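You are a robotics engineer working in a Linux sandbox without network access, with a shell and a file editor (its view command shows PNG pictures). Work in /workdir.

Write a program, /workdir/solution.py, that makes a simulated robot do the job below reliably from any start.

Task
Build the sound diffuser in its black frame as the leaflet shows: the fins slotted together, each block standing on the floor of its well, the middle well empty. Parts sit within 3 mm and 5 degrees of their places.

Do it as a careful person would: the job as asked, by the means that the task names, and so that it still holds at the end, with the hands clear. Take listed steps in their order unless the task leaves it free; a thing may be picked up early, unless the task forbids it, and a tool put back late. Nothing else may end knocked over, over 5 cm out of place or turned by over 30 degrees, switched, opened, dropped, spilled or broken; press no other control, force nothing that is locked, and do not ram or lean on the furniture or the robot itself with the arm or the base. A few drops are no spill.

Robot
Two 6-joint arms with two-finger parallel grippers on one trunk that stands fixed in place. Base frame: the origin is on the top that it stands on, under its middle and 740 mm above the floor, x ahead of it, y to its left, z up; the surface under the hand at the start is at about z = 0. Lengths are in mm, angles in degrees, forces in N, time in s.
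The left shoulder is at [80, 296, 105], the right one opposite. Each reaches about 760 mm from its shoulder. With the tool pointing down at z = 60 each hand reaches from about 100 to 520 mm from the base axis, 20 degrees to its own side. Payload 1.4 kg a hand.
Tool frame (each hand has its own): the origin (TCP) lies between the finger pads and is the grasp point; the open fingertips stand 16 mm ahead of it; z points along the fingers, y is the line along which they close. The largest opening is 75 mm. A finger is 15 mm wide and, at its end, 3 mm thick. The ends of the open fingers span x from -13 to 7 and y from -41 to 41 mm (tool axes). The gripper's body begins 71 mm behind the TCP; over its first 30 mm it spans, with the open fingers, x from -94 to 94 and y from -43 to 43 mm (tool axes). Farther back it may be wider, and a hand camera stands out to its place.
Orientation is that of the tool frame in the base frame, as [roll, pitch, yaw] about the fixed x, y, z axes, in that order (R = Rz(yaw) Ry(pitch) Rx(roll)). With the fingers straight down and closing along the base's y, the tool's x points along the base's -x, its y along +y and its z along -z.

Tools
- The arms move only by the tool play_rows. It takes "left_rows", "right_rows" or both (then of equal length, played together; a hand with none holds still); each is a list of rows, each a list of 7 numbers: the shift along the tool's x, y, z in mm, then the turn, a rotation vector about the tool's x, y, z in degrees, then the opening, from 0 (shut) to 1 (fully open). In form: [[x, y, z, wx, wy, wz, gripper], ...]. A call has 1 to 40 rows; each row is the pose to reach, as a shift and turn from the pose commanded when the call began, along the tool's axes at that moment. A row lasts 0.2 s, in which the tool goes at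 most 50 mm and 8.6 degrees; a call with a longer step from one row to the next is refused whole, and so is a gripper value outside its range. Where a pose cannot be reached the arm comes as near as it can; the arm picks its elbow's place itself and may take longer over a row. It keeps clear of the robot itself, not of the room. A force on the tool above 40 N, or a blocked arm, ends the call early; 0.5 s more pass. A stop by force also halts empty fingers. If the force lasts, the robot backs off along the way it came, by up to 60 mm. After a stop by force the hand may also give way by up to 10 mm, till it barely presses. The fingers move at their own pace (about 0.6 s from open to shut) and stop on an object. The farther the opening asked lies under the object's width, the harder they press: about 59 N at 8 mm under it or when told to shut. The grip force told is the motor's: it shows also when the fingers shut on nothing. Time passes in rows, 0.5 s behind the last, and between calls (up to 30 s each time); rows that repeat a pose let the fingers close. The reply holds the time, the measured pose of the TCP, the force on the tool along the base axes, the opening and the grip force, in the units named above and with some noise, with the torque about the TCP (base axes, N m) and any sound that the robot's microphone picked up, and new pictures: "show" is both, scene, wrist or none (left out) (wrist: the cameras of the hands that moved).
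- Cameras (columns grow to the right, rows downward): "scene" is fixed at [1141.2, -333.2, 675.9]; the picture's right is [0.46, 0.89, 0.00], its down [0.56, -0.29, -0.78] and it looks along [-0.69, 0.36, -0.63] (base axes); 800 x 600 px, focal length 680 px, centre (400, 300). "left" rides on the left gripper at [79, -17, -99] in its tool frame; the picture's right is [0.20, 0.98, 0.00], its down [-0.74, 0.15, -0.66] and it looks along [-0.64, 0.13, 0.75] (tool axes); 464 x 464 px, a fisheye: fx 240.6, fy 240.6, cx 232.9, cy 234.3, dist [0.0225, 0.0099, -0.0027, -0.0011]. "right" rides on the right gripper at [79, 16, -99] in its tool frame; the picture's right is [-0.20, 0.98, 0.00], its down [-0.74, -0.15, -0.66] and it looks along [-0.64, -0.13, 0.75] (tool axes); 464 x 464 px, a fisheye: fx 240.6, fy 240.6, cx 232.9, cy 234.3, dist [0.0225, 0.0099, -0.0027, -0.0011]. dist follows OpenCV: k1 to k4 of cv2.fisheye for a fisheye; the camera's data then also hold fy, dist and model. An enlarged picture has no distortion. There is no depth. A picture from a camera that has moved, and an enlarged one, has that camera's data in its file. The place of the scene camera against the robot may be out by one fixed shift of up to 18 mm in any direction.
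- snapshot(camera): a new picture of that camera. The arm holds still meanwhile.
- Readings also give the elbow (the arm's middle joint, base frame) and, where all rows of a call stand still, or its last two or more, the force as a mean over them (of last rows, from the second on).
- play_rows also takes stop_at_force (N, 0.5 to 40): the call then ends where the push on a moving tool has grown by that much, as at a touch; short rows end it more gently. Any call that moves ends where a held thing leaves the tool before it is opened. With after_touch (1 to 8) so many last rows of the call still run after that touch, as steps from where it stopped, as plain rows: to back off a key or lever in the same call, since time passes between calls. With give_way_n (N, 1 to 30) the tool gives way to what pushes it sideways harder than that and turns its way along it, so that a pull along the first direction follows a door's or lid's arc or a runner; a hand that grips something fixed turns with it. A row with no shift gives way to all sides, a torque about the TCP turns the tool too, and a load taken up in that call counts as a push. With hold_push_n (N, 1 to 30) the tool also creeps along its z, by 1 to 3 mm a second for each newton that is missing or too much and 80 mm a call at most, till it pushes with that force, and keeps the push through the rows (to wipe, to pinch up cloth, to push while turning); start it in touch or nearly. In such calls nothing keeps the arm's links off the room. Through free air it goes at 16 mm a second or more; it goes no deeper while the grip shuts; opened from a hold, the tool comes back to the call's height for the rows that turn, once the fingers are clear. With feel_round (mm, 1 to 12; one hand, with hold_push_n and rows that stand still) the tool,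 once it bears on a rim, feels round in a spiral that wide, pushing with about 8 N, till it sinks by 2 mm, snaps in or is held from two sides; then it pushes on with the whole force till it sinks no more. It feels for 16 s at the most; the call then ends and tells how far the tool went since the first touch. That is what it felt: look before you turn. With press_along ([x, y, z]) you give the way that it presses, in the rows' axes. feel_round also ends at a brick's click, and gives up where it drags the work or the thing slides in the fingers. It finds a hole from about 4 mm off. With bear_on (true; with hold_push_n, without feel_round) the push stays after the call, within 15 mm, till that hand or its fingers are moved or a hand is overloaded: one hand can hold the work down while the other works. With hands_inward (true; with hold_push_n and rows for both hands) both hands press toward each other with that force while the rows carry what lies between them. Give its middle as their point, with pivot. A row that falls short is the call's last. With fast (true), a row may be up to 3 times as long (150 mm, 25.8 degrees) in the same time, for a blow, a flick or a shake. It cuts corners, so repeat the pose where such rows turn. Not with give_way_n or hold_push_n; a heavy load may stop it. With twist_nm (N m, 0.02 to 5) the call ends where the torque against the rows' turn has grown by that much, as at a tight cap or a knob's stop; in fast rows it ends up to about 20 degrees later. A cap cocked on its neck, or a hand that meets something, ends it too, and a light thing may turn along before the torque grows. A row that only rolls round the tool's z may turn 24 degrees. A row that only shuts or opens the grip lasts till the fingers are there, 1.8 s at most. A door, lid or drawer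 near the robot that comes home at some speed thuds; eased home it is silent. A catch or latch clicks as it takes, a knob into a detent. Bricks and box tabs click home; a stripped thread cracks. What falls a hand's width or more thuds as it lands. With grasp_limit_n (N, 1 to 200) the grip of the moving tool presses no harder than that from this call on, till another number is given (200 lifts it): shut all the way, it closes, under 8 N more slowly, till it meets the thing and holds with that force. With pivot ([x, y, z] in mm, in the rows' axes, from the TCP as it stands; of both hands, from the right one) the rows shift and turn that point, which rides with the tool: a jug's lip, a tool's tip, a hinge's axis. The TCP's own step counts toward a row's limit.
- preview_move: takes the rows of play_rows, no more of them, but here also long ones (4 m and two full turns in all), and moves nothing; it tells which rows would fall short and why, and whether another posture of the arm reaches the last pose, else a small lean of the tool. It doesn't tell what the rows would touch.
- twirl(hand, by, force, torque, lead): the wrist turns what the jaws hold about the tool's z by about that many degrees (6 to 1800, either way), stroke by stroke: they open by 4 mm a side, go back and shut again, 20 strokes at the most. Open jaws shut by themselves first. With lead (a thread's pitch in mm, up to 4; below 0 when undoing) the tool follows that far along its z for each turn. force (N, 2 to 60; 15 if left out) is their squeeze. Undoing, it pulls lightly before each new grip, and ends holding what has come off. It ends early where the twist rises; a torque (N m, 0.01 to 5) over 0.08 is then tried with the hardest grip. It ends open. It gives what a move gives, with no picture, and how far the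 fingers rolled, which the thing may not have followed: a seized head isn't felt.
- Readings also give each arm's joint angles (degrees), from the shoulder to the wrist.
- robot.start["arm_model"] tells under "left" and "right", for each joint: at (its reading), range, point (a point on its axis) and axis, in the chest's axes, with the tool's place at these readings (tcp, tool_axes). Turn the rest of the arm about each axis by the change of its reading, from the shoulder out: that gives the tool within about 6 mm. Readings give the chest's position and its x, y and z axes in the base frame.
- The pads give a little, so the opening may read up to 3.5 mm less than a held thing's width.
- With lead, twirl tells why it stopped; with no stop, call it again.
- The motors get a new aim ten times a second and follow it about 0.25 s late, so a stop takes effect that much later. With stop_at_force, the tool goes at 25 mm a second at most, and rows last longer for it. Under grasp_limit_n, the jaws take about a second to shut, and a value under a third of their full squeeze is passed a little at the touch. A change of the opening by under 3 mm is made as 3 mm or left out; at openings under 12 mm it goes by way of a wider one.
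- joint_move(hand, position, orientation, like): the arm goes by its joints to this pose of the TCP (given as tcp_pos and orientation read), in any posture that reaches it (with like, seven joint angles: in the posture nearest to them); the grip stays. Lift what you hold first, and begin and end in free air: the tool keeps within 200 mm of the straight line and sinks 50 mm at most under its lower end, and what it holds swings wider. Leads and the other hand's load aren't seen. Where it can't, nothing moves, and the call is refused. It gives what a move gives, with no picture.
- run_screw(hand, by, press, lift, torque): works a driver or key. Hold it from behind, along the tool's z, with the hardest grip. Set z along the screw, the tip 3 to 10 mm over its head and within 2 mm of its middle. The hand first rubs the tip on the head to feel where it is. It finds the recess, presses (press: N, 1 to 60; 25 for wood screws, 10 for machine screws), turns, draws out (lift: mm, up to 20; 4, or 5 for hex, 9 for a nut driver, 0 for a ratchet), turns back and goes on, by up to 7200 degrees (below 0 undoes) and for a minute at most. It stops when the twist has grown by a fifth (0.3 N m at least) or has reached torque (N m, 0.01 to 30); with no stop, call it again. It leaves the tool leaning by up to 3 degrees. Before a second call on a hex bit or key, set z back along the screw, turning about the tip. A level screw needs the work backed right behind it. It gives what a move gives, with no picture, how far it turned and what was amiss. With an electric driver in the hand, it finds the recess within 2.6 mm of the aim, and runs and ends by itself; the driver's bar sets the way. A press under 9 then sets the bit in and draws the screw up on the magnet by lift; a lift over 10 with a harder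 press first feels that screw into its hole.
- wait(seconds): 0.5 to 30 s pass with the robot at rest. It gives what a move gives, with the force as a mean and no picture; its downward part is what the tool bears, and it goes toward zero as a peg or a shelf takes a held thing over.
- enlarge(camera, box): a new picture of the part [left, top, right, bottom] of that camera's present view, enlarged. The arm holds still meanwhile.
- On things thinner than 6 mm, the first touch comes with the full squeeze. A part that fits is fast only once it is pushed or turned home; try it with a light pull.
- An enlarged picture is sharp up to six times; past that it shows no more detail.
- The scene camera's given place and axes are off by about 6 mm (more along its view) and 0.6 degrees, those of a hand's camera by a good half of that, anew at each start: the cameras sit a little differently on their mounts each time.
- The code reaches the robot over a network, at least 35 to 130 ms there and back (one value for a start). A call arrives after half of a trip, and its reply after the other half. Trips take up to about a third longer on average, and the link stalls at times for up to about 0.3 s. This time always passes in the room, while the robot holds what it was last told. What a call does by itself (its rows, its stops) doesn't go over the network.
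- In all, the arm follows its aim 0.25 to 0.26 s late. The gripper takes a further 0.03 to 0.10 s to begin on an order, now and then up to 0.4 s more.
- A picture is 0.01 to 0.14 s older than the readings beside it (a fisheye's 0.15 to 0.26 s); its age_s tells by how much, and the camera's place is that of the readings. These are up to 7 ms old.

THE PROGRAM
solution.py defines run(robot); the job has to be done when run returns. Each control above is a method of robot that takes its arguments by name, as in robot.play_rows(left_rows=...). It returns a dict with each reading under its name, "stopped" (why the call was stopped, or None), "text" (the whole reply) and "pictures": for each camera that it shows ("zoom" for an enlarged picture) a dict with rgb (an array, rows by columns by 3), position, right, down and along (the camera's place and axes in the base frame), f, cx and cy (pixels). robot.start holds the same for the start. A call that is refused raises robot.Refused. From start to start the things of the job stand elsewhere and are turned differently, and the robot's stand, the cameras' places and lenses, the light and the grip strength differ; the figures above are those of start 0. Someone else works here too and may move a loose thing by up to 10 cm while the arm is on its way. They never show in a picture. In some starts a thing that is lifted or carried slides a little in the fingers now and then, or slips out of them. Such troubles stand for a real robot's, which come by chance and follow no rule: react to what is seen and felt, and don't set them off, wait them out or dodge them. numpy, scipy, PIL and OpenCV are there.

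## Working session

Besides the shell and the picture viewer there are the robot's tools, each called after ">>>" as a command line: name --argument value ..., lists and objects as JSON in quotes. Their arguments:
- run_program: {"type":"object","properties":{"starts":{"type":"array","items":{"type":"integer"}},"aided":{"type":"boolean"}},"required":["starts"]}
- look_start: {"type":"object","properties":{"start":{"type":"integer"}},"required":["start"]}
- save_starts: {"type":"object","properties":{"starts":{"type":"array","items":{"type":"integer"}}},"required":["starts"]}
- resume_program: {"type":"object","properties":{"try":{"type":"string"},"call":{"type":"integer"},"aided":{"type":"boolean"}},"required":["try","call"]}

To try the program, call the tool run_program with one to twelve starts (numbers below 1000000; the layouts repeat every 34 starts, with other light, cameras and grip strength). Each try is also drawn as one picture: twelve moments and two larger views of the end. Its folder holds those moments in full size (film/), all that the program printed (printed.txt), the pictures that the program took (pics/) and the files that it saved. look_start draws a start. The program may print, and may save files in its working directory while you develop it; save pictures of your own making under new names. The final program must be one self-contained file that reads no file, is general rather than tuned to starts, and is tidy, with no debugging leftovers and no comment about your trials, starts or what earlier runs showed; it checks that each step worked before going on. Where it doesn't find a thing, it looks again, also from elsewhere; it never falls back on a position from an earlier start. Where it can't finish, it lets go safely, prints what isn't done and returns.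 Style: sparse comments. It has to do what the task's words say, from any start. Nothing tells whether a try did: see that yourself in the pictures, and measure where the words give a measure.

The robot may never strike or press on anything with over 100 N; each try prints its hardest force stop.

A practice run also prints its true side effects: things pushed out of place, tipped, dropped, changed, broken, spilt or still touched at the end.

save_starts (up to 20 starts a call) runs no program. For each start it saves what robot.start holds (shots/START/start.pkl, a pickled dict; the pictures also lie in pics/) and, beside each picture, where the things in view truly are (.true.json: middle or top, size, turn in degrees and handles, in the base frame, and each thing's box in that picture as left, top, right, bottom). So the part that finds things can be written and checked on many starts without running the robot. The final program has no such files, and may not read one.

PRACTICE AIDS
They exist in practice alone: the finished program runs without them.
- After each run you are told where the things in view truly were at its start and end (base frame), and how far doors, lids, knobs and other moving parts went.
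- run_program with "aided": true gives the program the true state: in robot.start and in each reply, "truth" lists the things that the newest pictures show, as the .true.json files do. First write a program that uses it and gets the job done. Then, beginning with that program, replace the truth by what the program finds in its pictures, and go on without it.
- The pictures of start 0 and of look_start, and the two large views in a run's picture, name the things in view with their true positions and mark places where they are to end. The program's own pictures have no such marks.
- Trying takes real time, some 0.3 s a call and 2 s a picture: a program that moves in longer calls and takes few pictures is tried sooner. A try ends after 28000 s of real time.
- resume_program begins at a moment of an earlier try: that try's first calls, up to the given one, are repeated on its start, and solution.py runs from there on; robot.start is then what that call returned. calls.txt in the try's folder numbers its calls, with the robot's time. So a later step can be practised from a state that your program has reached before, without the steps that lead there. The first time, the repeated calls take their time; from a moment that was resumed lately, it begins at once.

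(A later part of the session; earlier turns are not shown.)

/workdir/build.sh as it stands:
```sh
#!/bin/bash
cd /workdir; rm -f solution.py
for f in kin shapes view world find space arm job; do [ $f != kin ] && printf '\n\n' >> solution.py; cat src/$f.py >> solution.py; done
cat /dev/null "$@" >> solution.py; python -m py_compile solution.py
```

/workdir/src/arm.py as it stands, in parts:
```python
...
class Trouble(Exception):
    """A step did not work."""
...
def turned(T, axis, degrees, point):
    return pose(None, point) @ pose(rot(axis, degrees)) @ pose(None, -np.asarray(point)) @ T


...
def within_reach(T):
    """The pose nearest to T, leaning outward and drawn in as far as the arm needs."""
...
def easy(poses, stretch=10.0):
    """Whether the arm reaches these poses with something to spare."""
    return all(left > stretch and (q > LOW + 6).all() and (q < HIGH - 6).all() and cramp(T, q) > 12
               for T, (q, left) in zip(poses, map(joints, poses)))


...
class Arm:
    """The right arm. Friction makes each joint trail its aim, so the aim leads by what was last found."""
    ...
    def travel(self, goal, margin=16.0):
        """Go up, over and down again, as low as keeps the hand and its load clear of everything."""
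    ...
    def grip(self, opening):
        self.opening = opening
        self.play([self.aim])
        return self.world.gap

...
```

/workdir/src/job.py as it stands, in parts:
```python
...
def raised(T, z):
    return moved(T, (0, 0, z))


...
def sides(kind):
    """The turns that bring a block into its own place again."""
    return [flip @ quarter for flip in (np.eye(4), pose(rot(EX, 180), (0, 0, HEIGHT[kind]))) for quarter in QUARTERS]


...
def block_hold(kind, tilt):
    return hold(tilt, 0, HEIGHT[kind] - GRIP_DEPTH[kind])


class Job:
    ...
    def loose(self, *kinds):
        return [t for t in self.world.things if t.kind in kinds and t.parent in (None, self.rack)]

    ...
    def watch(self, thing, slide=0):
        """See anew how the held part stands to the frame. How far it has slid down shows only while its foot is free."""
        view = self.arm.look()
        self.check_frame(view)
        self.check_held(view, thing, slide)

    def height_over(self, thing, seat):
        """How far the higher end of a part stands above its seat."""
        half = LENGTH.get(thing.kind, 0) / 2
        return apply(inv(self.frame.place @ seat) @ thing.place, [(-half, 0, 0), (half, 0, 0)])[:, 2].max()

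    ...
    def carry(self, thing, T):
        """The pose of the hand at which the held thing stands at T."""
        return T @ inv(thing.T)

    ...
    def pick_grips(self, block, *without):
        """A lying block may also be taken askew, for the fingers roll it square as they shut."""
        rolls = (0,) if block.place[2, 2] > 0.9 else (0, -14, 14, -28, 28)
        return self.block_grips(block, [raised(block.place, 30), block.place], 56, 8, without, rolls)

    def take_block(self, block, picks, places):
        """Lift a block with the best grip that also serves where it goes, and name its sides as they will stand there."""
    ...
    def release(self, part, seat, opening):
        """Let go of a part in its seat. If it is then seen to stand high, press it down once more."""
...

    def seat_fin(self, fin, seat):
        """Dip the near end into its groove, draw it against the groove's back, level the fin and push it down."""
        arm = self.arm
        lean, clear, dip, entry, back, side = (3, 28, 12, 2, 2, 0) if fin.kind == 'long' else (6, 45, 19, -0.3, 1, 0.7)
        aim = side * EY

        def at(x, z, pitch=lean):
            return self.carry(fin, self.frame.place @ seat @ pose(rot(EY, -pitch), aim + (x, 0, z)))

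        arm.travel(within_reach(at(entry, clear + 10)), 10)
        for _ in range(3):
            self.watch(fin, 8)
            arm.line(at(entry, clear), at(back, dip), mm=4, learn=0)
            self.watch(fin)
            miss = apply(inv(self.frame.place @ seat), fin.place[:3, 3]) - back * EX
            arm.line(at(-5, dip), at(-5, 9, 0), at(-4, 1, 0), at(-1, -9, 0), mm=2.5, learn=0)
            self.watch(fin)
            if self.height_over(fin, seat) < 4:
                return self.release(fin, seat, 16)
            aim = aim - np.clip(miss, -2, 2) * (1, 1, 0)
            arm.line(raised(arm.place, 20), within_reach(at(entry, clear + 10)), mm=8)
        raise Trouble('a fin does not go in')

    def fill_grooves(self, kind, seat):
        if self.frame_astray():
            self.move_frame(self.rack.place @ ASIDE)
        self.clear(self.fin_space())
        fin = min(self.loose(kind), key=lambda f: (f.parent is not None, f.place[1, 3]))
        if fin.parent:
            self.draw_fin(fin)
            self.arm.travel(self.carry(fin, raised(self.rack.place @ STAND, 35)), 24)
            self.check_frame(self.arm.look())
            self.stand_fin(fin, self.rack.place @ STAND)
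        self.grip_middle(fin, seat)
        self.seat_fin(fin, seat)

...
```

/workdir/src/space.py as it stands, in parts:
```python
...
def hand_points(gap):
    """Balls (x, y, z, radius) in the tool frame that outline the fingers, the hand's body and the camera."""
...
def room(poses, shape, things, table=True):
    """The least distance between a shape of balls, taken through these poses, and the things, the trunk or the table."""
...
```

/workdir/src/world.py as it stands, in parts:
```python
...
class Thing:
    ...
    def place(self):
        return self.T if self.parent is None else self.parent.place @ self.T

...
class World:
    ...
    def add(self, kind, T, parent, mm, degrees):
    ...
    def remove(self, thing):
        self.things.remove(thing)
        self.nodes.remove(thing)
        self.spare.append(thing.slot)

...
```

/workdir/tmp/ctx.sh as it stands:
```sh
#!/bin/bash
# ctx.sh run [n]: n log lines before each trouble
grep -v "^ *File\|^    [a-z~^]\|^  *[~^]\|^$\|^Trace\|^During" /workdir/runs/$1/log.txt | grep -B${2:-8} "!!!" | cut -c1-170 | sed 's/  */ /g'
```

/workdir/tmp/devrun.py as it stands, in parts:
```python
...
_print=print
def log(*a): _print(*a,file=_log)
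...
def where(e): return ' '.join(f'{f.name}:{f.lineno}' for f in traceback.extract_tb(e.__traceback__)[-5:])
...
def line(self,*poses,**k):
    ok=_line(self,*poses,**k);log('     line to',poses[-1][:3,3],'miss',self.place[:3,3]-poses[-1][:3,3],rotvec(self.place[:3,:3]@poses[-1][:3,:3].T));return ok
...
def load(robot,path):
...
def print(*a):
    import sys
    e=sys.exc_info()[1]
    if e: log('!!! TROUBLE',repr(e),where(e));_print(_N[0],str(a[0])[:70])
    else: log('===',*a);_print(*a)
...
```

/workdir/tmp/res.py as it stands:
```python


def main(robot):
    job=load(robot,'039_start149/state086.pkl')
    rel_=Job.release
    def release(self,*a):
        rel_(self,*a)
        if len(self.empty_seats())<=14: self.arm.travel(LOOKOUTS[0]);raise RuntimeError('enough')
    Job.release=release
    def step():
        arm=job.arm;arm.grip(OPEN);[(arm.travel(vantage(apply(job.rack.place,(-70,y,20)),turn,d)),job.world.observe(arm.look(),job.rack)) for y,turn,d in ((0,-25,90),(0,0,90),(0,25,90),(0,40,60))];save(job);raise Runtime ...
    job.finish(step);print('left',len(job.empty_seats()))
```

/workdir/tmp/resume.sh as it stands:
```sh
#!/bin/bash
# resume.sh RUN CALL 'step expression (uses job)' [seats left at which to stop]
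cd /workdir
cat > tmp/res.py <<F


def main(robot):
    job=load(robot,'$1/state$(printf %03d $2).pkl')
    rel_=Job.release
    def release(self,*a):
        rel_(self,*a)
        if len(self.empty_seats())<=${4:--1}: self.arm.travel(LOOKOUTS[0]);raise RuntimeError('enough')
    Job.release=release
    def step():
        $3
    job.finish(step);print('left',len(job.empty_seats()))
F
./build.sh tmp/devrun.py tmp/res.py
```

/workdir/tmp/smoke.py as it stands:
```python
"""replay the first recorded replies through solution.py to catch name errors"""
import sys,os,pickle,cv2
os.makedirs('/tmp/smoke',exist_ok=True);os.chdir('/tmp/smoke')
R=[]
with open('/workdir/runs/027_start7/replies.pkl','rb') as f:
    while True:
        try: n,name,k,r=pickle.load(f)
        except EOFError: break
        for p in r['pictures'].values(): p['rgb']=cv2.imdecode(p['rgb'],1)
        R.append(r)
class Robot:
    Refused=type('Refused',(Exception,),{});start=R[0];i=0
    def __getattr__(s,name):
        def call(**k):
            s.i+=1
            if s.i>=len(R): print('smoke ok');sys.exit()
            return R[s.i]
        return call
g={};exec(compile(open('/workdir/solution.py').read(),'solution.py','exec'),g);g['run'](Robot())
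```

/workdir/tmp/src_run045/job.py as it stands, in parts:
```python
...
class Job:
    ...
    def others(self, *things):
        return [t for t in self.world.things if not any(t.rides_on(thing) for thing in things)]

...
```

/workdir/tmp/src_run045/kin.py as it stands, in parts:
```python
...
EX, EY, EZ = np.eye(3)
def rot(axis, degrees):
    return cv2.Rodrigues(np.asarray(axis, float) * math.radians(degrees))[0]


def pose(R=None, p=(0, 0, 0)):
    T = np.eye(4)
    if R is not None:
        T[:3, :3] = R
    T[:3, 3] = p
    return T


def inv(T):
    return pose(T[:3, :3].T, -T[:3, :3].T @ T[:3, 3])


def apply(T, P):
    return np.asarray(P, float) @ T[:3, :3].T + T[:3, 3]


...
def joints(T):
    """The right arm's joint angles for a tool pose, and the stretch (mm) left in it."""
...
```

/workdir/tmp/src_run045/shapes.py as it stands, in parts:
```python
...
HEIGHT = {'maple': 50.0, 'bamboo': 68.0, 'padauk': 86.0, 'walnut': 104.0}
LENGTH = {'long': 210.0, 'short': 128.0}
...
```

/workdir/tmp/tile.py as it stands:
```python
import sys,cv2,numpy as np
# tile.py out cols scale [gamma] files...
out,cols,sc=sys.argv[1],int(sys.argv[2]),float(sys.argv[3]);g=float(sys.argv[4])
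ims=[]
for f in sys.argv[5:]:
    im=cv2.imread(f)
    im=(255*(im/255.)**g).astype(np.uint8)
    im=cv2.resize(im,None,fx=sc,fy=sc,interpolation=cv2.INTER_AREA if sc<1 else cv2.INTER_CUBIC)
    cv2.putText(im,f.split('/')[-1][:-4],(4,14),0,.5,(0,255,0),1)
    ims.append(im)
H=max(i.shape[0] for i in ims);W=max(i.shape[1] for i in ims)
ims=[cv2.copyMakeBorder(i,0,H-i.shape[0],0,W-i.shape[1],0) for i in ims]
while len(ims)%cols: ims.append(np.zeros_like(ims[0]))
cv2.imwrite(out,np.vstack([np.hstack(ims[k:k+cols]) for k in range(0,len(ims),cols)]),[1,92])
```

```bash
cd /workdir && cat > tmp/t84.py <<'E'
import sys,glob,re,collections
C=collections.defaultdict(collections.Counter)
for run in sys.argv[1:]:
  for d in sorted(glob.glob(f'/workdir/runs/{run}_start*')):
    key=None;n=0
    for l in open(d+'/log.txt'):
        m=re.match(r'=== fill_\w+ (\w+) \[\s*(\S+)\s+(\S+)',l)
        if m: key=m.groups();n=0
        if l.startswith('   REL'): n+=1
        if l.startswith('=== release') and key: C[key][n//3]+=1
        if 'does not go in' in l and l.startswith('!!!'): C[key]['X']+=1
for k,v in C.items(): print(*k,dict(v))
E
python tmp/t84.py 038 045 046; ./tmp/ctx.sh 046_start163 60 | grep "REL\|!!!\|line to" | tail -20
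```

```text
long 0. 20.5 {1: 34, 'X': 1, 2: 1, 3: 1}
long 0. -20.5 {1: 34, 'X': 1, 2: 2}
short 61.5 0. {1: 33, 2: 2, 4: 1}
short 20.5 0. {1: 34, 2: 2}
short -20.5 0. {1: 35, 'X': 1, 2: 1}
short -61.5 0. {1: 36, 'X': 1}
maple 82. 0. {1: 32, 2: 1, 3: 3, 'X': 1}
maple 41. -41. {1: 36}
maple -41. 41. {1: 36}
maple -41. -41. {1: 36}
bamboo 41. 41. {1: 36}
bamboo 0. -41. {1: 35, 2: 1}
bamboo -82. 0. {1: 34, 3: 1, 2: 1}
padauk 82. 41. {1: 36}
padauk 41. 0. {1: 36}
padauk -82. 41. {1: 36}
walnut 82. -41. {1: 34, 'X': 5, 3: 2}
walnut 0. 41. {1: 36}
walnut -41. 0. {1: 34, 3: 1, 2: 1}
walnut -82. -41. {1: 35}
 line to [646.27 37.75 36.58] miss [0.84 0.18 3.93] [ 0.18 -0.38 -0.08]
 line to [615.27 37.75 95.58] miss [ 1.81 -2.9 -5.9 ] [-0.3 0.33 0.04]
!!! TROUBLE Trouble('the frame is not where it was') finish:1655 work:1629 g:1765 fill_grooves:1584 check_frame:1218
 REL near [ 2.11 -1.4 17.56] far [ 1.73 -0.92 30.12] roll 0.22
 line to [ 476.87 -205.15 46. ] miss [ 1.74 0.19 17.5 ] [ 0.35 -1.8 0.1 ]
 REL near [2.44 0.22 6.22] far [ 2.33 -0.11 13.12] roll 0.61
 line to [ 478.06 -203.88 92.95] miss [ 0.4 -2.71 -3.57] [-0.06 0.61 -0.46]
 REL near [ 2.32 -0.04 28.33] far [ 2.12 -1.66 37.43] roll -0.14
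 line to [ 478.29 -204.13 67.07] miss [-0.7 -0.7 0.37] [-0.21 0.4 -0.2 ]
 REL near [1.82 0.42 7. ] far [ 1.57 -0.23 17.27] roll -0.35
 line to [ 477.26 -203.83 46.29] miss [-1.24 -0.08 16.67] [-0.55 -0.99 0.16]
 REL near [-1.45 0.82 6.88] far [-1.5 1.86 11.69] roll -0.43
 line to [ 478.35 -204.75 93.19] miss [ 2.09 0.69 -3.95] [-0.19 0.26 0.26]
 REL near [ 3.67 1.77 27.2 ] far [ 3.4 2.67 37.9 ] roll -0.19
 line to [ 478.77 -204.89 67.26] miss [-1.37 -0.02 -0.18] [-0.22 0.33 -0.18]
 REL near [1.68 0.25 6.44] far [ 1.42 -0.76 16.78] roll -0.36
 line to [ 477.6 -204.24 46.48] miss [-1.22 -1.05 16.39] [-0.22 -0.89 -0.06]
 REL near [-1.18 0.86 7.03] far [-1.23 1.17 11.2 ] roll -0.06
 line to [ 478.97 -205.02 93.35] miss [ 2.46 -0.5 -0.2 ] [ 0.01 -0.42 0.3 ]
!!! TROUBLE Trouble('a fin does not go in') finish:1655 work:1629 g:1765 fill_grooves:1587 seat_fin:1574
```

```bash
cd /workdir && grep -l "does not go in" runs/04[56]*/log.txt runs/038*/log.txt; sed -n '/=== grip_middle/,/TROUBLE/p' runs/046_start163/log.txt | head -42 | grep -v "fit frame" | cut -c1-150 | sed 's/  */ /g'; python tmp/tile.py tmp/a.jpg 2 0.8 0.8 runs/046_start163/v07[579].jpg runs/046_start163/v083.jpg
```

```text
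runs/046_start163/log.txt
runs/046_start164/log.txt
runs/038_start122/log.txt
runs/038_start125/log.txt
runs/038_start126/log.txt
runs/038_start134/log.txt
=== grip_middle ('long', array([478.51, -97.08, 0. ])) [ 0. 20.5 18. ]
#60 t122 play_rows 8 F [-11.3 -6.7 -3.2] gap 29.6 0.0 
#61 look at [474.24 -95.25 73.49]
 fit long q0.63 n208 [ 2.07 -1.91 -0.01] [-0.09 0.05 0.54]
 fit long? q0.63 n208 [ 2.08 -1.92 -0.02] [-0.09 0.07 0.54]
#62 t125 play_rows 9 F [-9.1 -4.9 -1.6] gap 29.6 0.1 
 line to [475.77 -98.03 36.8 ] miss [-1.46 1.31 -0.37] [-0.03 -0.08 0.4 ]
#63 t126 play_rows 1 F [-5.4 -1.9 -0.7] gap 3.0 60.4 
#64 look at [477.31 -95.78 37.64]
 seek long True 51 52 51 52 61 61 61 52 51 52 51 from [ 4.12 0. 37.52] to [ 4.73 0.14 36.61] [ -0.03 -169.12 0.1 ]
#65 t128 play_rows 2 F [-10.5 -5.3 -4. ] gap 3.0 60.3 
 line to [477.34 -95.54 68.2 ] miss [ 0.28 0.06 -0.31] [-0.08 0.11 -0.04]
#66 t130 play_rows 6 F [7.7 2.2 1.3] gap 3.0 60.2 
#67 look at [ 476.24 -206.58 90.01]
 fit long q0.70 n155 [ 0.06 -0.02 -0.12] [-0. 0.06 -0.02]
 fit long? q0.70 n155 [ 0.18 -0.06 -0.24] [-0. 0.03 -0.01]
 REL near [ 0.01 -2.17 29.94] far [-0.17 -1.54 38.61] roll -0.42
#68 t132 play_rows 6 F [5. 1.1 6.3] gap 3.0 60.0 
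 line to [ 478. -205.35 66.77] miss [-0.64 -1.3 11.27] [ 0.05 -0.71 0.05]
#69 look at [ 477.28 -206.71 77.87]
 fit long q0.69 n155 [ 0.26 -0.1 -0.08] [0.12 0.29 0.24]
 fit long? q0.70 n157 [-0.64 0.11 -0.1 ] [0.28 1.4 0.04]
 REL near [ 2.11 -1.4 17.56] far [ 1.73 -0.92 30.12] roll 0.22
#70 t137 play_rows 17 F [ 0.2 -0.2 9.4] gap 3.0 59.9 
 line to [ 476.87 -205.15 46. ] miss [ 1.74 0.19 17.5 ] [ 0.35 -1.8 0.1 ]
#71 look at [ 478.7 -205.26 63.41]
 fit long q0.68 n154 [-0.11 -0.03 -0.27] [-0.28 -0.23 -0.46]
 fit long? q0.69 n155 [ 1.39 -0.37 0.06] [-0.71 -2.64 -0.09]
 REL near [2.44 0.22 6.22] far [ 2.33 -0.11 13.12] roll 0.61
#72 t140 play_rows 5 F [-0.7 -0.7 -2.7] gap 3.0 59.6 
 line to [ 478.06 -203.88 92.95] miss [ 0.4 -2.71 -3.57] [-0.06 0.61 -0.46]
#73 look at [ 478.44 -206.44 89.55]
```

View /workdir/tmp/a.jpg

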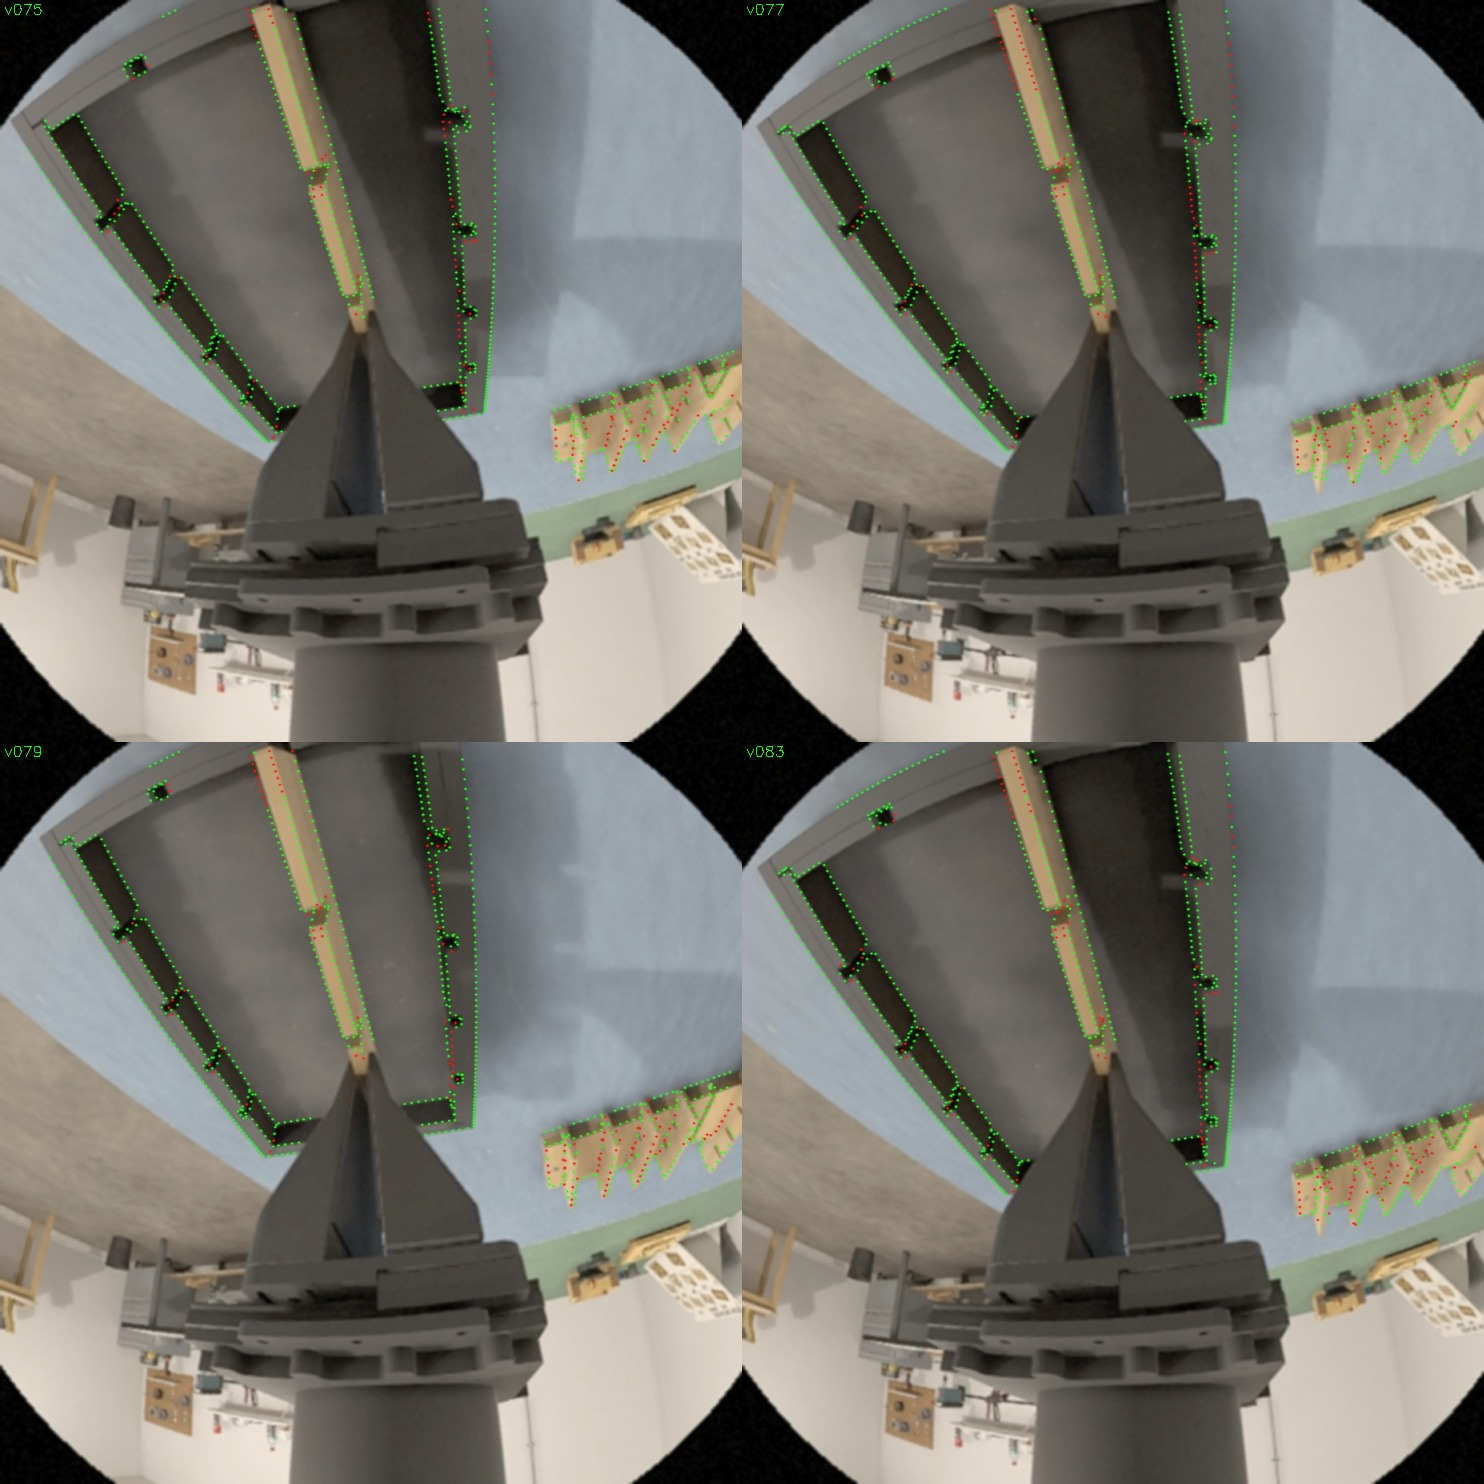

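```bash
cd /workdir && python - <<'E'
s=open('src/job.py').read()
old=s[s.index("    def seat_fin("):s.index("    def fill_grooves(")]
new='''    def seat_fin(self, fin, seat):
        """Dip the near end into its groove, draw it against the groove's back, level the fin and push it down."""
        arm = self.arm
        lean, clear, dip, entry, back, side = (3, 28, 12, 2, 2, 0) if fin.kind == 'long' else (6, 45, 19, -0.3, 1, 0.7)
        aim, near_end = side * EY, -LENGTH[fin.kind] / 2 * EX

        def at(x, z, pitch=lean, yaw=0):
            return self.carry(fin, self.frame.place @ seat @ turned(pose(rot(EY, -pitch), aim + (x, 0, z)), EZ, yaw, near_end))

        arm.travel(within_reach(at(entry, clear + 10)), 10)
        for swing in (0, 1.5, -1.5):
            self.watch(fin, 8)
            arm.line(at(entry, clear), at(back, dip), mm=4, learn=0)
            self.watch(fin)
            miss = apply(inv(self.frame.place @ seat), fin.place[:3, 3]) - back * EX
            arm.line(at(-5, dip), at(-5, 9, 0, swing), at(-4.5, 6, 0, -swing), at(-4, 1, 0), at(-1, -9, 0), mm=2.5, learn=0)
            self.watch(fin)
            if self.height_over(fin, seat) < 4:
                return self.release(fin, seat, 16)
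            aim = aim - np.clip(miss, -2, 2) * (1, 1, 0)
            arm.line(raised(arm.place, 20), within_reach(at(entry, clear + 10)), mm=8)
        raise Trouble('a fin does not go in')

'''
s=s.replace(old,new)
open('src/job.py','w').write(s)
E
grep "saved" runs/046_start163/log.txt | head -6 | tr '\n' ' '
cat >> tmp/devrun.py <<'E'
def drop_at(job,kind,T):
    """dev: take a block and let it fall from the pose T"""
    b=job.loose(kind)[0];p=job.pick_grips(b);pl={}
    for t in p:
        for side in sides(kind):
            G=T@side@block_hold(kind,t)
            if G[2,2]<-.3 and easy([G,raised(G,25)]) and room([G],hand_points(56),job.world.others(b))>3: pl[t]=(abs(joints(G)[0][5]),side)
    job.take_block(b,p,pl);job.arm.travel(job.carry(b,T),24);job.arm.grip(60);job.world.remove(b);raise Trouble('dev drop')
E
tmp/resume.sh 046_start163 46 'pass' 18; ls runs/046_start163/state0*
```

```text
=== saved 9 survey === saved 36 trouble === saved 46 survey === saved 84 trouble === saved 98 survey === saved 119 in runs/046_start163/state009.pkl
runs/046_start163/state036.pkl
runs/046_start163/state046.pkl
runs/046_start163/state084.pkl
runs/046_start163/state098.pkl
```

```bash
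cd /workdir && tmp/resume.sh 046_start163 46 'job.put_down(job.arm.load)' 18; tail -3 solution.py
```

```text
    def step():
        job.put_down(job.arm.load)
    job.finish(step);print('left',len(job.empty_seats()))
```

>>> resume_program --try "046_start163" --call 46

```text
start 163: the program ran to its end; ended at 188 s after 54 calls; force stops 0; side effects: none; picture: runs/047_start163/film.png
truly, at the start (base frame, mm): diffuser frame middle [503.0, -92.0, 18.0], turned -6.0 degrees; long fin middle [760.0, 37.0, 22.0], turned 0.0 degrees; long fin middle [760.0, 75.0, 22.0], turned 0.0 degrees; short fin middle [760.0, -115.0, 22.0], turned 0.0 degrees; short fin middle [760.0, -77.0, 22.0], turned 0.0 degrees; short fin middle [760.0, -39.0, 22.0], turned 0.0 degrees; short fin middle [760.0, -1.0, 22.0], turned 0.0 degrees; maple diffuser block middle [328.0, -103.0, 25.0], turned -2.0 degrees; maple diffuser block middle [333.0, -204.0, 25.0], turned 21.0 degrees; maple diffuser block middle [248.0, -110.0, 25.0], turned 2.0 degrees; maple diffuser block middle [323.0, -33.0, 25.0], turned 13.0 degrees; bamboo diffuser block middle [245.0, -167.0, 34.0], turned 7.0 degrees; bamboo diffuser block middle [258.0, -23.0, 34.0], turned -38.0 degrees; bamboo diffuser block middle [111.0, -111.0, 34.0], turned -27.0 degrees; padauk diffuser block middle [338.0, 26.0, 43.0], turned -4.0 degrees; padauk diffuser block middle [259.0, 52.0, 43.0], turned -34.0 degrees
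truly, at the end (base frame, mm): diffuser frame middle [486.0, -225.0, 18.0], turned -14.0 degrees; long fin middle [490.0, -205.0, 35.0], turned -14.0 degrees; long fin middle [481.0, -244.0, 35.0], turned -14.0 degrees; short fin middle [760.0, -115.0, 22.0], turned 0.0 degrees; short fin middle [760.0, -77.0, 22.0], turned 0.0 degrees; short fin middle [760.0, -39.0, 22.0], turned 0.0 degrees; short fin middle [760.0, -1.0, 22.0], turned 0.0 degrees; maple diffuser block middle [327.0, -106.0, 25.0], turned -3.0 degrees; maple diffuser block middle [333.0, -204.0, 25.0], turned 21.0 degrees; maple diffuser block middle [248.0, -110.0, 25.0], turned 2.0 degrees; maple diffuser block middle [323.0, -33.0, 25.0], turned 13.0 degrees; bamboo diffuser block middle [245.0, -167.0, 34.0], turned 7.0 degrees; bamboo diffuser block middle [281.0, 9.0, 34.0], turned -37.0 degrees; bamboo diffuser block middle [111.0, -111.0, 34.0], turned -27.0 degrees; padauk diffuser block middle [338.0, 26.0, 43.0], turned -4.0 degrees; padauk diffuser block middle [259.0, 52.0, 43.0], turned -34.0 degrees
100 END
```

```bash
cd /workdir && cat > tmp/chaos.py <<'E'


CHAOS_KINDS,CHAOS_P,CHAOS_FROM=list(HEIGHT),0.3,0.45
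_rng=[]
_travel,_armrun=Arm.travel,Arm.run
_drop=[False];_dropped=set()
def travel(self,*a,**k):
    if not _rng: _rng.append(np.random.default_rng(int(abs(np.sum(self.robot.start['right_tcp_pos']))*1000)))
    n=sum(t.parent is not None and t.parent.kind=='frame' for t in self.world.things)
    _drop[0]=bool(self.load and self.load.kind in CHAOS_KINDS and n not in _dropped and _rng[0].random()<CHAOS_P)
    if _drop[0]: _dropped.add(n)
    try: return _travel(self,*a,**k)
    finally: _drop[0]=False
def armrun(self,way,*a,**k):
    if not _drop[0]: return _armrun(self,way,*a,**k)
    _drop[0]=False
    _armrun(self,way[:max(1,round(len(way)*_rng[0].uniform(CHAOS_FROM,1)))],*a,**k)
    log('=== DEV DROP',self.load.kind,self.load.place[:3,3])
    self.grip(self.world.gap+10);self.grip(0)
    raise Trouble('dev drop')
Arm.travel,Arm.run=travel,armrun
def print(*a):
    import sys
    e=sys.exc_info()[1]
    if e: log('!!! TROUBLE',repr(e),where(e))
    else: log('===',*a);_print(*a)
E
./build.sh tmp/devrun.py tmp/chaos.py && python tmp/smoke.py | tail -3 && python tmp/mock.py 038_start121/state009.pkl 2>&1 | tail -2
```

```text
smoke ok
038_start121/state009.pkl ok 253 639 cpu 15 [ 1. 13.]
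```

>>> run_program --starts '[35,41,69,103,121,122,124,125]' --aided true

```text
start 35: the program ran to its end; ended at 1058 s after 516 calls; force stops 0; side effects: none; picture: runs/048_start35/film.png
truly, at the start (base frame, mm): diffuser frame middle [513.0, -19.0, 18.0], turned -5.0 degrees; long fin middle [760.0, 37.0, 22.0], turned 0.0 degrees; long fin middle [760.0, 75.0, 22.0], turned 0.0 degrees; short fin middle [760.0, -115.0, 22.0], turned 0.0 degrees; short fin middle [760.0, -77.0, 22.0], turned 0.0 degrees; short fin middle [760.0, -39.0, 22.0], turned 0.0 degrees; short fin middle [760.0, -1.0, 22.0], turned 0.0 degrees; maple diffuser block middle [310.0, -174.0, 25.0], turned 34.0 degrees; maple diffuser block middle [245.0, -181.0, 25.0], turned 0.0 degrees; maple diffuser block middle [173.0, -186.0, 25.0], turned 22.0 degrees; maple diffuser block middle [324.0, -103.0, 25.0], turned 17.0 degrees; bamboo diffuser block middle [273.0, -44.0, 34.0], turned -5.0 degrees; bamboo diffuser block middle [270.0, 88.0, 34.0], turned -35.0 degrees; bamboo diffuser block middle [123.0, -122.0, 34.0], turned -20.0 degrees; padauk diffuser block middle [338.0, 21.0, 43.0], turned -2.0 degrees; padauk diffuser block middle [280.0, 20.0, 43.0], turned -1.0 degrees
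truly, at the end (base frame, mm): diffuser frame middle [514.0, -23.0, 18.0], turned -9.0 degrees; long fin middle [517.0, -4.0, 35.0], turned -9.0 degrees; long fin middle [510.0, -44.0, 35.0], turned -9.0 degrees; short fin middle [575.0, -34.0, 35.0], turned 80.0 degrees; short fin middle [534.0, -27.0, 35.0], turned 80.0 degrees; short fin middle [494.0, -21.0, 35.0], turned 81.0 degrees; short fin middle [453.0, -14.0, 35.0], turned 81.0 degrees; maple diffuser block middle [547.0, -71.0, 43.0], turned -9.0 degrees; maple diffuser block middle [595.0, -38.0, 43.0], turned -9.0 degrees; maple diffuser block middle [480.0, 23.0, 43.0], turned 81.0 degrees; maple diffuser block middle [467.0, -58.0, 43.0], turned -9.0 degrees; bamboo diffuser block middle [507.0, -64.0, 52.0], turned 171.0 degrees; bamboo diffuser block middle [433.0, -11.0, 52.0], turned -99.0 degrees; bamboo diffuser block middle [561.0, 10.0, 52.0], turned -10.0 degrees; padauk diffuser block middle [554.0, -31.0, 61.0], turned -100.0 degrees; padauk diffuser block middle [601.0, 3.0, 61.0], turned -10.0 degrees
The diffuser is built.

start 41: the program ran to its end; ended at 1050 s after 507 calls; force stops 0; side effects: none; picture: runs/048_start41/film.png
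truly, at the start (base frame, mm): diffuser frame middle [512.0, -30.0, 18.0], turned 9.0 degrees; long fin middle [760.0, 37.0, 22.0], turned 0.0 degrees; long fin middle [760.0, 75.0, 22.0], turned 0.0 degrees; short fin middle [760.0, -115.0, 22.0], turned 0.0 degrees; short fin middle [760.0, -77.0, 22.0], turned 0.0 degrees; short fin middle [760.0, -39.0, 22.0], turned 0.0 degrees; short fin middle [760.0, -1.0, 22.0], turned 0.0 degrees; maple diffuser block middle [411.0, -215.0, 25.0], turned 32.0 degrees; maple diffuser block middle [297.0, -174.0, 25.0], turned -25.0 degrees; maple diffuser block middle [204.0, -163.0, 25.0], turned -2.0 degrees; maple diffuser block middle [327.0, -75.0, 25.0], turned 4.0 degrees; bamboo diffuser block middle [269.0, -49.0, 34.0], turned 4.0 degrees; bamboo diffuser block middle [181.0, -28.0, 34.0], turned 4.0 degrees; bamboo diffuser block middle [112.0, -80.0, 34.0], turned -34.0 degrees; padauk diffuser block middle [322.0, 60.0, 43.0], turned 13.0 degrees; padauk diffuser block middle [256.0, 90.0, 43.0], turned 13.0 degrees
truly, at the end (base frame, mm): diffuser frame middle [482.0, -214.0, 18.0], turned -10.0 degrees; long fin middle [486.0, -194.0, 35.0], turned -10.0 degrees; long fin middle [479.0, -234.0, 35.0], turned -10.0 degrees; short fin middle [543.0, -225.0, 35.0], turned 80.0 degrees; short fin middle [503.0, -218.0, 35.0], turned 80.0 degrees; short fin middle [462.0, -211.0, 35.0], turned 80.0 degrees; short fin middle [422.0, -204.0, 35.0], turned 80.0 degrees; maple diffuser block middle [563.0, -228.0, 43.0], turned -100.0 degrees; maple diffuser block middle [449.0, -167.0, 43.0], turned -99.0 degrees; maple diffuser block middle [516.0, -261.0, 43.0], turned -9.0 degrees; maple diffuser block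 middle [441.0, -249.0, 65.0], turned -10.0 degrees; bamboo diffuser block middle [269.0, -49.0, 34.0], turned 4.0 degrees; bamboo diffuser block middle [181.0, -28.0, 34.0], turned 4.0 degrees; bamboo diffuser block middle [112.0, -80.0, 34.0], turned -34.0 degrees; padauk diffuser block middle [322.0, 60.0, 43.0], turned 13.0 degrees; padauk diffuser block middle [256.0, 90.0, 43.0], turned 13.0 degrees
Not done. Parts still to be placed: 1 maple, 3 bamboo, 3 padauk, 4 walnut

start 69: the program ran to its end; ended at 1107 s after 537 calls; force stops 0; side effects: df bamboo3 was dropped, not set down; df walnut3 was dropped, not set down; df walnut2 was dropped, not set down; df walnut4 was dropped, not set down; picture: runs/048_start69/film.png
truly, at the start (base frame, mm): diffuser frame middle [513.0, -19.0, 18.0], turned -5.0 degrees; long fin middle [760.0, 37.0, 22.0], turned 0.0 degrees; long fin middle [760.0, 75.0, 22.0], turned 0.0 degrees; short fin middle [760.0, -115.0, 22.0], turned 0.0 degrees; short fin middle [760.0, -77.0, 22.0], turned 0.0 degrees; short fin middle [760.0, -39.0, 22.0], turned 0.0 degrees; short fin middle [760.0, -1.0, 22.0], turned 0.0 degrees; maple diffuser block middle [310.0, -174.0, 25.0], turned 34.0 degrees; maple diffuser block middle [245.0, -181.0, 25.0], turned 0.0 degrees; maple diffuser block middle [173.0, -186.0, 25.0], turned 22.0 degrees; maple diffuser block middle [324.0, -103.0, 25.0], turned 17.0 degrees; bamboo diffuser block middle [273.0, -44.0, 34.0], turned -5.0 degrees; bamboo diffuser block middle [270.0, 88.0, 34.0], turned -35.0 degrees; bamboo diffuser block middle [123.0, -122.0, 34.0], turned -20.0 degrees; padauk diffuser block middle [338.0, 21.0, 43.0], turned -2.0 degrees; padauk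 diffuser block middle [280.0, 20.0, 43.0], turned -1.0 degrees
truly, at the end (base frame, mm): diffuser frame middle [514.0, -22.0, 18.0], turned -10.0 degrees; long fin middle [517.0, -2.0, 35.0], turned -10.0 degrees; long fin middle [510.0, -43.0, 35.0], turned -10.0 degrees; short fin middle [574.0, -33.0, 35.0], turned 80.0 degrees; short fin middle [534.0, -26.0, 35.0], turned 80.0 degrees; short fin middle [494.0, -19.0, 35.0], turned 81.0 degrees; short fin middle [453.0, -13.0, 35.0], turned 81.0 degrees; maple diffuser block middle [479.0, 24.0, 43.0], turned -9.0 degrees; maple diffuser block middle [547.0, -70.0, 43.0], turned -10.0 degrees; maple diffuser block middle [594.0, -37.0, 43.0], turned -100.0 degrees; maple diffuser block middle [466.0, -56.0, 43.0], turned -10.0 degrees; bamboo diffuser block middle [561.0, 11.0, 52.0], turned -100.0 degrees; bamboo diffuser block middle [507.0, -63.0, 52.0], turned -100.0 degrees; bamboo diffuser block middle [433.0, -9.0, 52.0], turned -99.0 degrees; padauk diffuser block middle [439.0, 31.0, 61.0], turned -99.0 degrees; padauk diffuser block middle [554.0, -30.0, 61.0], turned -10.0 degrees
The diffuser is built.

start 103: the program ran to its end; ended at 1394 s after 677 calls; force stops 0; side effects: df walnut1 was dropped, not set down; df padauk1 was dropped, not set down; df bamboo3 was dropped, not set down; picture: runs/048_start103/film.png
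truly, at the start (base frame, mm): diffuser frame middle [513.0, -19.0, 18.0], turned -5.0 degrees; long fin middle [760.0, 37.0, 22.0], turned 0.0 degrees; long fin middle [760.0, 75.0, 22.0], turned 0.0 degrees; short fin middle [760.0, -115.0, 22.0], turned 0.0 degrees; short fin middle [760.0, -77.0, 22.0], turned 0.0 degrees; short fin middle [760.0, -39.0, 22.0], turned 0.0 degrees; short fin middle [760.0, -1.0, 22.0], turned 0.0 degrees; maple diffuser block middle [310.0, -174.0, 25.0], turned 34.0 degrees; maple diffuser block middle [245.0, -181.0, 25.0], turned 0.0 degrees; maple diffuser block middle [173.0, -186.0, 25.0], turned 22.0 degrees; maple diffuser block middle [324.0, -103.0, 25.0], turned 17.0 degrees; bamboo diffuser block middle [273.0, -44.0, 34.0], turned -5.0 degrees; bamboo diffuser block middle [270.0, 88.0, 34.0], turned -35.0 degrees; bamboo diffuser block middle [123.0, -122.0, 34.0], turned -20.0 degrees; padauk diffuser block middle [338.0, 21.0, 43.0], turned -2.0 degrees; padauk diffuser block middle [280.0, 20.0, 43.0], turned -1.0 degrees
truly, at the end (base frame, mm): diffuser frame middle [476.0, -213.0, 18.0], turned -11.0 degrees; long fin middle [480.0, -193.0, 35.0], turned -11.0 degrees; long fin middle [472.0, -233.0, 35.0], turned -10.0 degrees; short fin middle [536.0, -224.0, 35.0], turned 79.0 degrees; short fin middle [496.0, -217.0, 35.0], turned 79.0 degrees; short fin middle [456.0, -209.0, 35.0], turned 79.0 degrees; short fin middle [415.0, -202.0, 35.0], turned 79.0 degrees; maple diffuser block middle [443.0, -165.0, 43.0], turned -10.0 degrees; maple diffuser block middle [509.0, -261.0, 43.0], turned -11.0 degrees; maple diffuser block middle [557.0, -228.0, 43.0], turned -101.0 degrees; maple diffuser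 block middle [428.0, -246.0, 43.0], turned -10.0 degrees; bamboo diffuser block middle [524.0, -180.0, 52.0], turned -100.0 degrees; bamboo diffuser block middle [468.0, -254.0, 52.0], turned -100.0 degrees; bamboo diffuser block middle [395.0, -198.0, 52.0], turned 80.0 degrees; padauk diffuser block middle [403.0, -158.0, 61.0], turned 79.0 degrees; padauk diffuser block middle [516.0, -221.0, 61.0], turned 80.0 degrees
Not done. Parts still to be placed: 1 walnut

start 121: the program ran to its end; ended at 908 s after 438 calls; force stops 0; side effects: none; picture: runs/048_start121/film.png
truly, at the start (base frame, mm): diffuser frame middle [504.0, -17.0, 18.0], turned 11.0 degrees; long fin middle [760.0, 37.0, 22.0], turned 0.0 degrees; long fin middle [760.0, 75.0, 22.0], turned 0.0 degrees; short fin middle [760.0, -115.0, 22.0], turned 0.0 degrees; short fin middle [760.0, -77.0, 22.0], turned 0.0 degrees; short fin middle [760.0, -39.0, 22.0], turned 0.0 degrees; short fin middle [760.0, -1.0, 22.0], turned 0.0 degrees; maple diffuser block middle [340.0, -141.0, 25.0], turned -12.0 degrees; maple diffuser block middle [254.0, -92.0, 25.0], turned 12.0 degrees; maple diffuser block middle [154.0, -85.0, 25.0], turned 37.0 degrees; maple diffuser block middle [338.0, -63.0, 25.0], turned 12.0 degrees; bamboo diffuser block middle [267.0, -164.0, 34.0], turned -10.0 degrees; bamboo diffuser block middle [272.0, -22.0, 34.0], turned -10.0 degrees; bamboo diffuser block middle [84.0, -72.0, 34.0], turned -23.0 degrees; padauk diffuser block middle [337.0, 14.0, 43.0], turned 3.0 degrees; padauk diffuser block middle [259.0, 38.0, 43.0], turned 7.0 degrees
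truly, at the end (base frame, mm): diffuser frame middle [507.0, -29.0, 18.0], turned -4.0 degrees; long fin middle [508.0, -9.0, 35.0], turned -4.0 degrees; long fin middle [505.0, -50.0, 35.0], turned -4.0 degrees; short fin middle [568.0, -33.0, 35.0], turned 86.0 degrees; short fin middle [527.0, -31.0, 35.0], turned 86.0 degrees; short fin middle [486.0, -28.0, 35.0], turned 86.0 degrees; short fin middle [445.0, -25.0, 35.0], turned 87.0 degrees; maple diffuser block middle [468.0, 14.0, 43.0], turned -3.0 degrees; maple diffuser block middle [545.0, -73.0, 43.0], turned -4.0 degrees; maple diffuser block middle [589.0, -35.0, 43.0], turned -4.0 degrees; maple diffuser block middle [463.0, -67.0, 43.0], turned -4.0 degrees; bamboo diffuser block middle [504.0, -70.0, 52.0], turned -4.0 degrees; bamboo diffuser block middle [425.0, -24.0, 52.0], turned -94.0 degrees; bamboo diffuser block middle [550.0, 9.0, 52.0], turned -94.0 degrees; padauk diffuser block middle [548.0, -32.0, 61.0], turned -94.0 degrees; padauk diffuser block middle [428.0, 17.0, 61.0], turned -4.0 degrees
The diffuser is built.

start 122: the program ran to its end; ended at 998 s after 485 calls; force stops 0; side effects: none; picture: runs/048_start122/film.png
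truly, at the start (base frame, mm): diffuser frame middle [502.0, -65.0, 18.0], turned -7.0 degrees; long fin middle [760.0, 37.0, 22.0], turned 0.0 degrees; long fin middle [760.0, 75.0, 22.0], turned 0.0 degrees; short fin middle [760.0, -115.0, 22.0], turned 0.0 degrees; short fin middle [760.0, -77.0, 22.0], turned 0.0 degrees; short fin middle [760.0, -39.0, 22.0], turned 0.0 degrees; short fin middle [760.0, -1.0, 22.0], turned 0.0 degrees; maple diffuser block middle [417.0, -214.0, 25.0], turned -2.0 degrees; maple diffuser block middle [276.0, -229.0, 25.0], turned -27.0 degrees; maple diffuser block middle [186.0, -147.0, 25.0], turned -15.0 degrees; maple diffuser block middle [325.0, -21.0, 25.0], turned 19.0 degrees; bamboo diffuser block middle [259.0, -51.0, 34.0], turned -4.0 degrees; bamboo diffuser block middle [188.0, -53.0, 34.0], turned 7.0 degrees; bamboo diffuser block middle [114.0, -121.0, 34.0], turned 26.0 degrees; padauk diffuser block middle [362.0, 61.0, 43.0], turned 8.0 degrees; padauk diffuser block middle [256.0, 51.0, 43.0], turned -19.0 degrees
truly, at the end (base frame, mm): diffuser frame middle [514.0, -77.0, 18.0], turned -11.0 degrees; long fin middle [518.0, -57.0, 35.0], turned -11.0 degrees; long fin middle [510.0, -98.0, 35.0], turned -11.0 degrees; short fin middle [575.0, -90.0, 35.0], turned 79.0 degrees; short fin middle [534.0, -82.0, 35.0], turned 79.0 degrees; short fin middle [494.0, -74.0, 35.0], turned 79.0 degrees; short fin middle [454.0, -66.0, 35.0], turned 79.0 degrees; maple diffuser block middle [546.0, -126.0, 43.0], turned -101.0 degrees; maple diffuser block middle [595.0, -94.0, 43.0], turned -101.0 degrees; maple diffuser block middle [482.0, -29.0, 43.0], turned -101.0 degrees; maple diffuser block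 middle [466.0, -110.0, 43.0], turned -11.0 degrees; bamboo diffuser block middle [434.0, -62.0, 52.0], turned 169.0 degrees; bamboo diffuser block middle [562.0, -45.0, 52.0], turned -11.0 degrees; bamboo diffuser block middle [506.0, -118.0, 52.0], turned 169.0 degrees; padauk diffuser block middle [442.0, -22.0, 61.0], turned -101.0 degrees; padauk diffuser block middle [602.0, -54.0, 61.0], turned -102.0 degrees
The diffuser is built.

start 124: the program ran to its end; ended at 939 s after 434 calls; force stops 0; side effects: none; picture: runs/048_start124/film.png
truly, at the start (base frame, mm): diffuser frame middle [503.0, -37.0, 18.0], turned 11.0 degrees; long fin middle [760.0, 37.0, 22.0], turned 0.0 degrees; long fin middle [760.0, 75.0, 22.0], turned 0.0 degrees; short fin middle [760.0, -115.0, 22.0], turned 0.0 degrees; short fin middle [760.0, -77.0, 22.0], turned 0.0 degrees; short fin middle [760.0, -39.0, 22.0], turned 0.0 degrees; short fin middle [760.0, -1.0, 22.0], turned 0.0 degrees; maple diffuser block middle [339.0, -171.0, 25.0], turned 7.0 degrees; maple diffuser block middle [250.0, -160.0, 25.0], turned -2.0 degrees; maple diffuser block middle [173.0, -121.0, 25.0], turned -30.0 degrees; maple diffuser block middle [315.0, -108.0, 25.0], turned 17.0 degrees; bamboo diffuser block middle [265.0, -50.0, 34.0], turned 9.0 degrees; bamboo diffuser block middle [184.0, -53.0, 34.0], turned -22.0 degrees; bamboo diffuser block middle [96.0, -23.0, 34.0], turned 23.0 degrees; padauk diffuser block middle [324.0, 48.0, 43.0], turned -3.0 degrees; padauk diffuser block middle [256.0, 27.0, 43.0], turned 9.0 degrees
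truly, at the end (base frame, mm): diffuser frame middle [506.0, -52.0, 18.0], turned -5.0 degrees; long fin middle [507.0, -32.0, 35.0], turned -5.0 degrees; long fin middle [504.0, -72.0, 35.0], turned -5.0 degrees; short fin middle [567.0, -57.0, 35.0], turned 85.0 degrees; short fin middle [526.0, -54.0, 35.0], turned 85.0 degrees; short fin middle [485.0, -50.0, 35.0], turned 85.0 degrees; short fin middle [445.0, -47.0, 35.0], turned 85.0 degrees; maple diffuser block middle [468.0, -8.0, 43.0], turned -4.0 degrees; maple diffuser block middle [543.0, -96.0, 43.0], turned -5.0 degrees; maple diffuser block middle [588.0, -59.0, 43.0], turned 175.0 degrees; maple diffuser block middle [462.0, -90.0, 43.0], turned -5.0 degrees; bamboo diffuser block middle [502.0, -93.0, 52.0], turned -4.0 degrees; bamboo diffuser block middle [550.0, -14.0, 52.0], turned -95.0 degrees; bamboo diffuser block middle [424.0, -46.0, 52.0], turned -95.0 degrees; padauk diffuser block middle [428.0, -5.0, 61.0], turned 85.0 degrees; padauk diffuser block middle [591.0, -18.0, 61.0], turned -95.0 degrees
The diffuser is built.

start 125: the program ran to its end; ended at 1463 s after 680 calls; force stops 0; side effects: none; picture: runs/048_start125/film.png
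truly, at the start (base frame, mm): diffuser frame middle [497.0, -11.0, 18.0], turned 1.0 degrees; long fin middle [760.0, 37.0, 22.0], turned 0.0 degrees; long fin middle [760.0, 75.0, 22.0], turned 0.0 degrees; short fin middle [760.0, -115.0, 22.0], turned 0.0 degrees; short fin middle [760.0, -77.0, 22.0], turned 0.0 degrees; short fin middle [760.0, -39.0, 22.0], turned 0.0 degrees; short fin middle [760.0, -1.0, 22.0], turned 0.0 degrees; maple diffuser block middle [334.0, -209.0, 25.0], turned 8.0 degrees; maple diffuser block middle [393.0, -204.0, 25.0], turned 26.0 degrees; maple diffuser block middle [250.0, -159.0, 25.0], turned 15.0 degrees; maple diffuser block middle [335.0, -113.0, 25.0], turned 0.0 degrees; bamboo diffuser block middle [395.0, -126.0, 34.0], turned 22.0 degrees; bamboo diffuser block middle [209.0, -37.0, 34.0], turned -20.0 degrees; bamboo diffuser block middle [91.0, -40.0, 34.0], turned 22.0 degrees; padauk diffuser block middle [283.0, -48.0, 43.0], turned 106.0 degrees; padauk diffuser block middle [241.0, 61.0, 43.0], turned 2.0 degrees
truly, at the end (base frame, mm): diffuser frame middle [482.0, -20.0, 18.0], turned -3.0 degrees; long fin middle [483.0, 1.0, 35.0], turned -3.0 degrees; long fin middle [481.0, -40.0, 35.0], turned -3.0 degrees; short fin middle [543.0, -23.0, 35.0], turned 87.0 degrees; short fin middle [502.0, -21.0, 35.0], turned 87.0 degrees; short fin middle [462.0, -19.0, 35.0], turned 87.0 degrees; short fin middle [421.0, -17.0, 35.0], turned 87.0 degrees; maple diffuser block middle [443.0, 23.0, 43.0], turned -2.0 degrees; maple diffuser block middle [564.0, -25.0, 43.0], turned -93.0 degrees; maple diffuser block middle [521.0, -63.0, 43.0], turned -3.0 degrees; maple diffuser block middle [439.0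, -59.0, 43.0], turned -3.0 degrees; bamboo diffuser block middle [400.0, -16.0, 52.0], turned 177.0 degrees; bamboo diffuser block middle [480.0, -61.0, 52.0], turned -93.0 degrees; bamboo diffuser block middle [526.0, 19.0, 52.0], turned -94.0 degrees; padauk diffuser block middle [566.0, 16.0, 61.0], turned 87.0 degrees; padauk diffuser block middle [402.0, 25.0, 61.0], turned -3.0 degrees
The diffuser is built.
```

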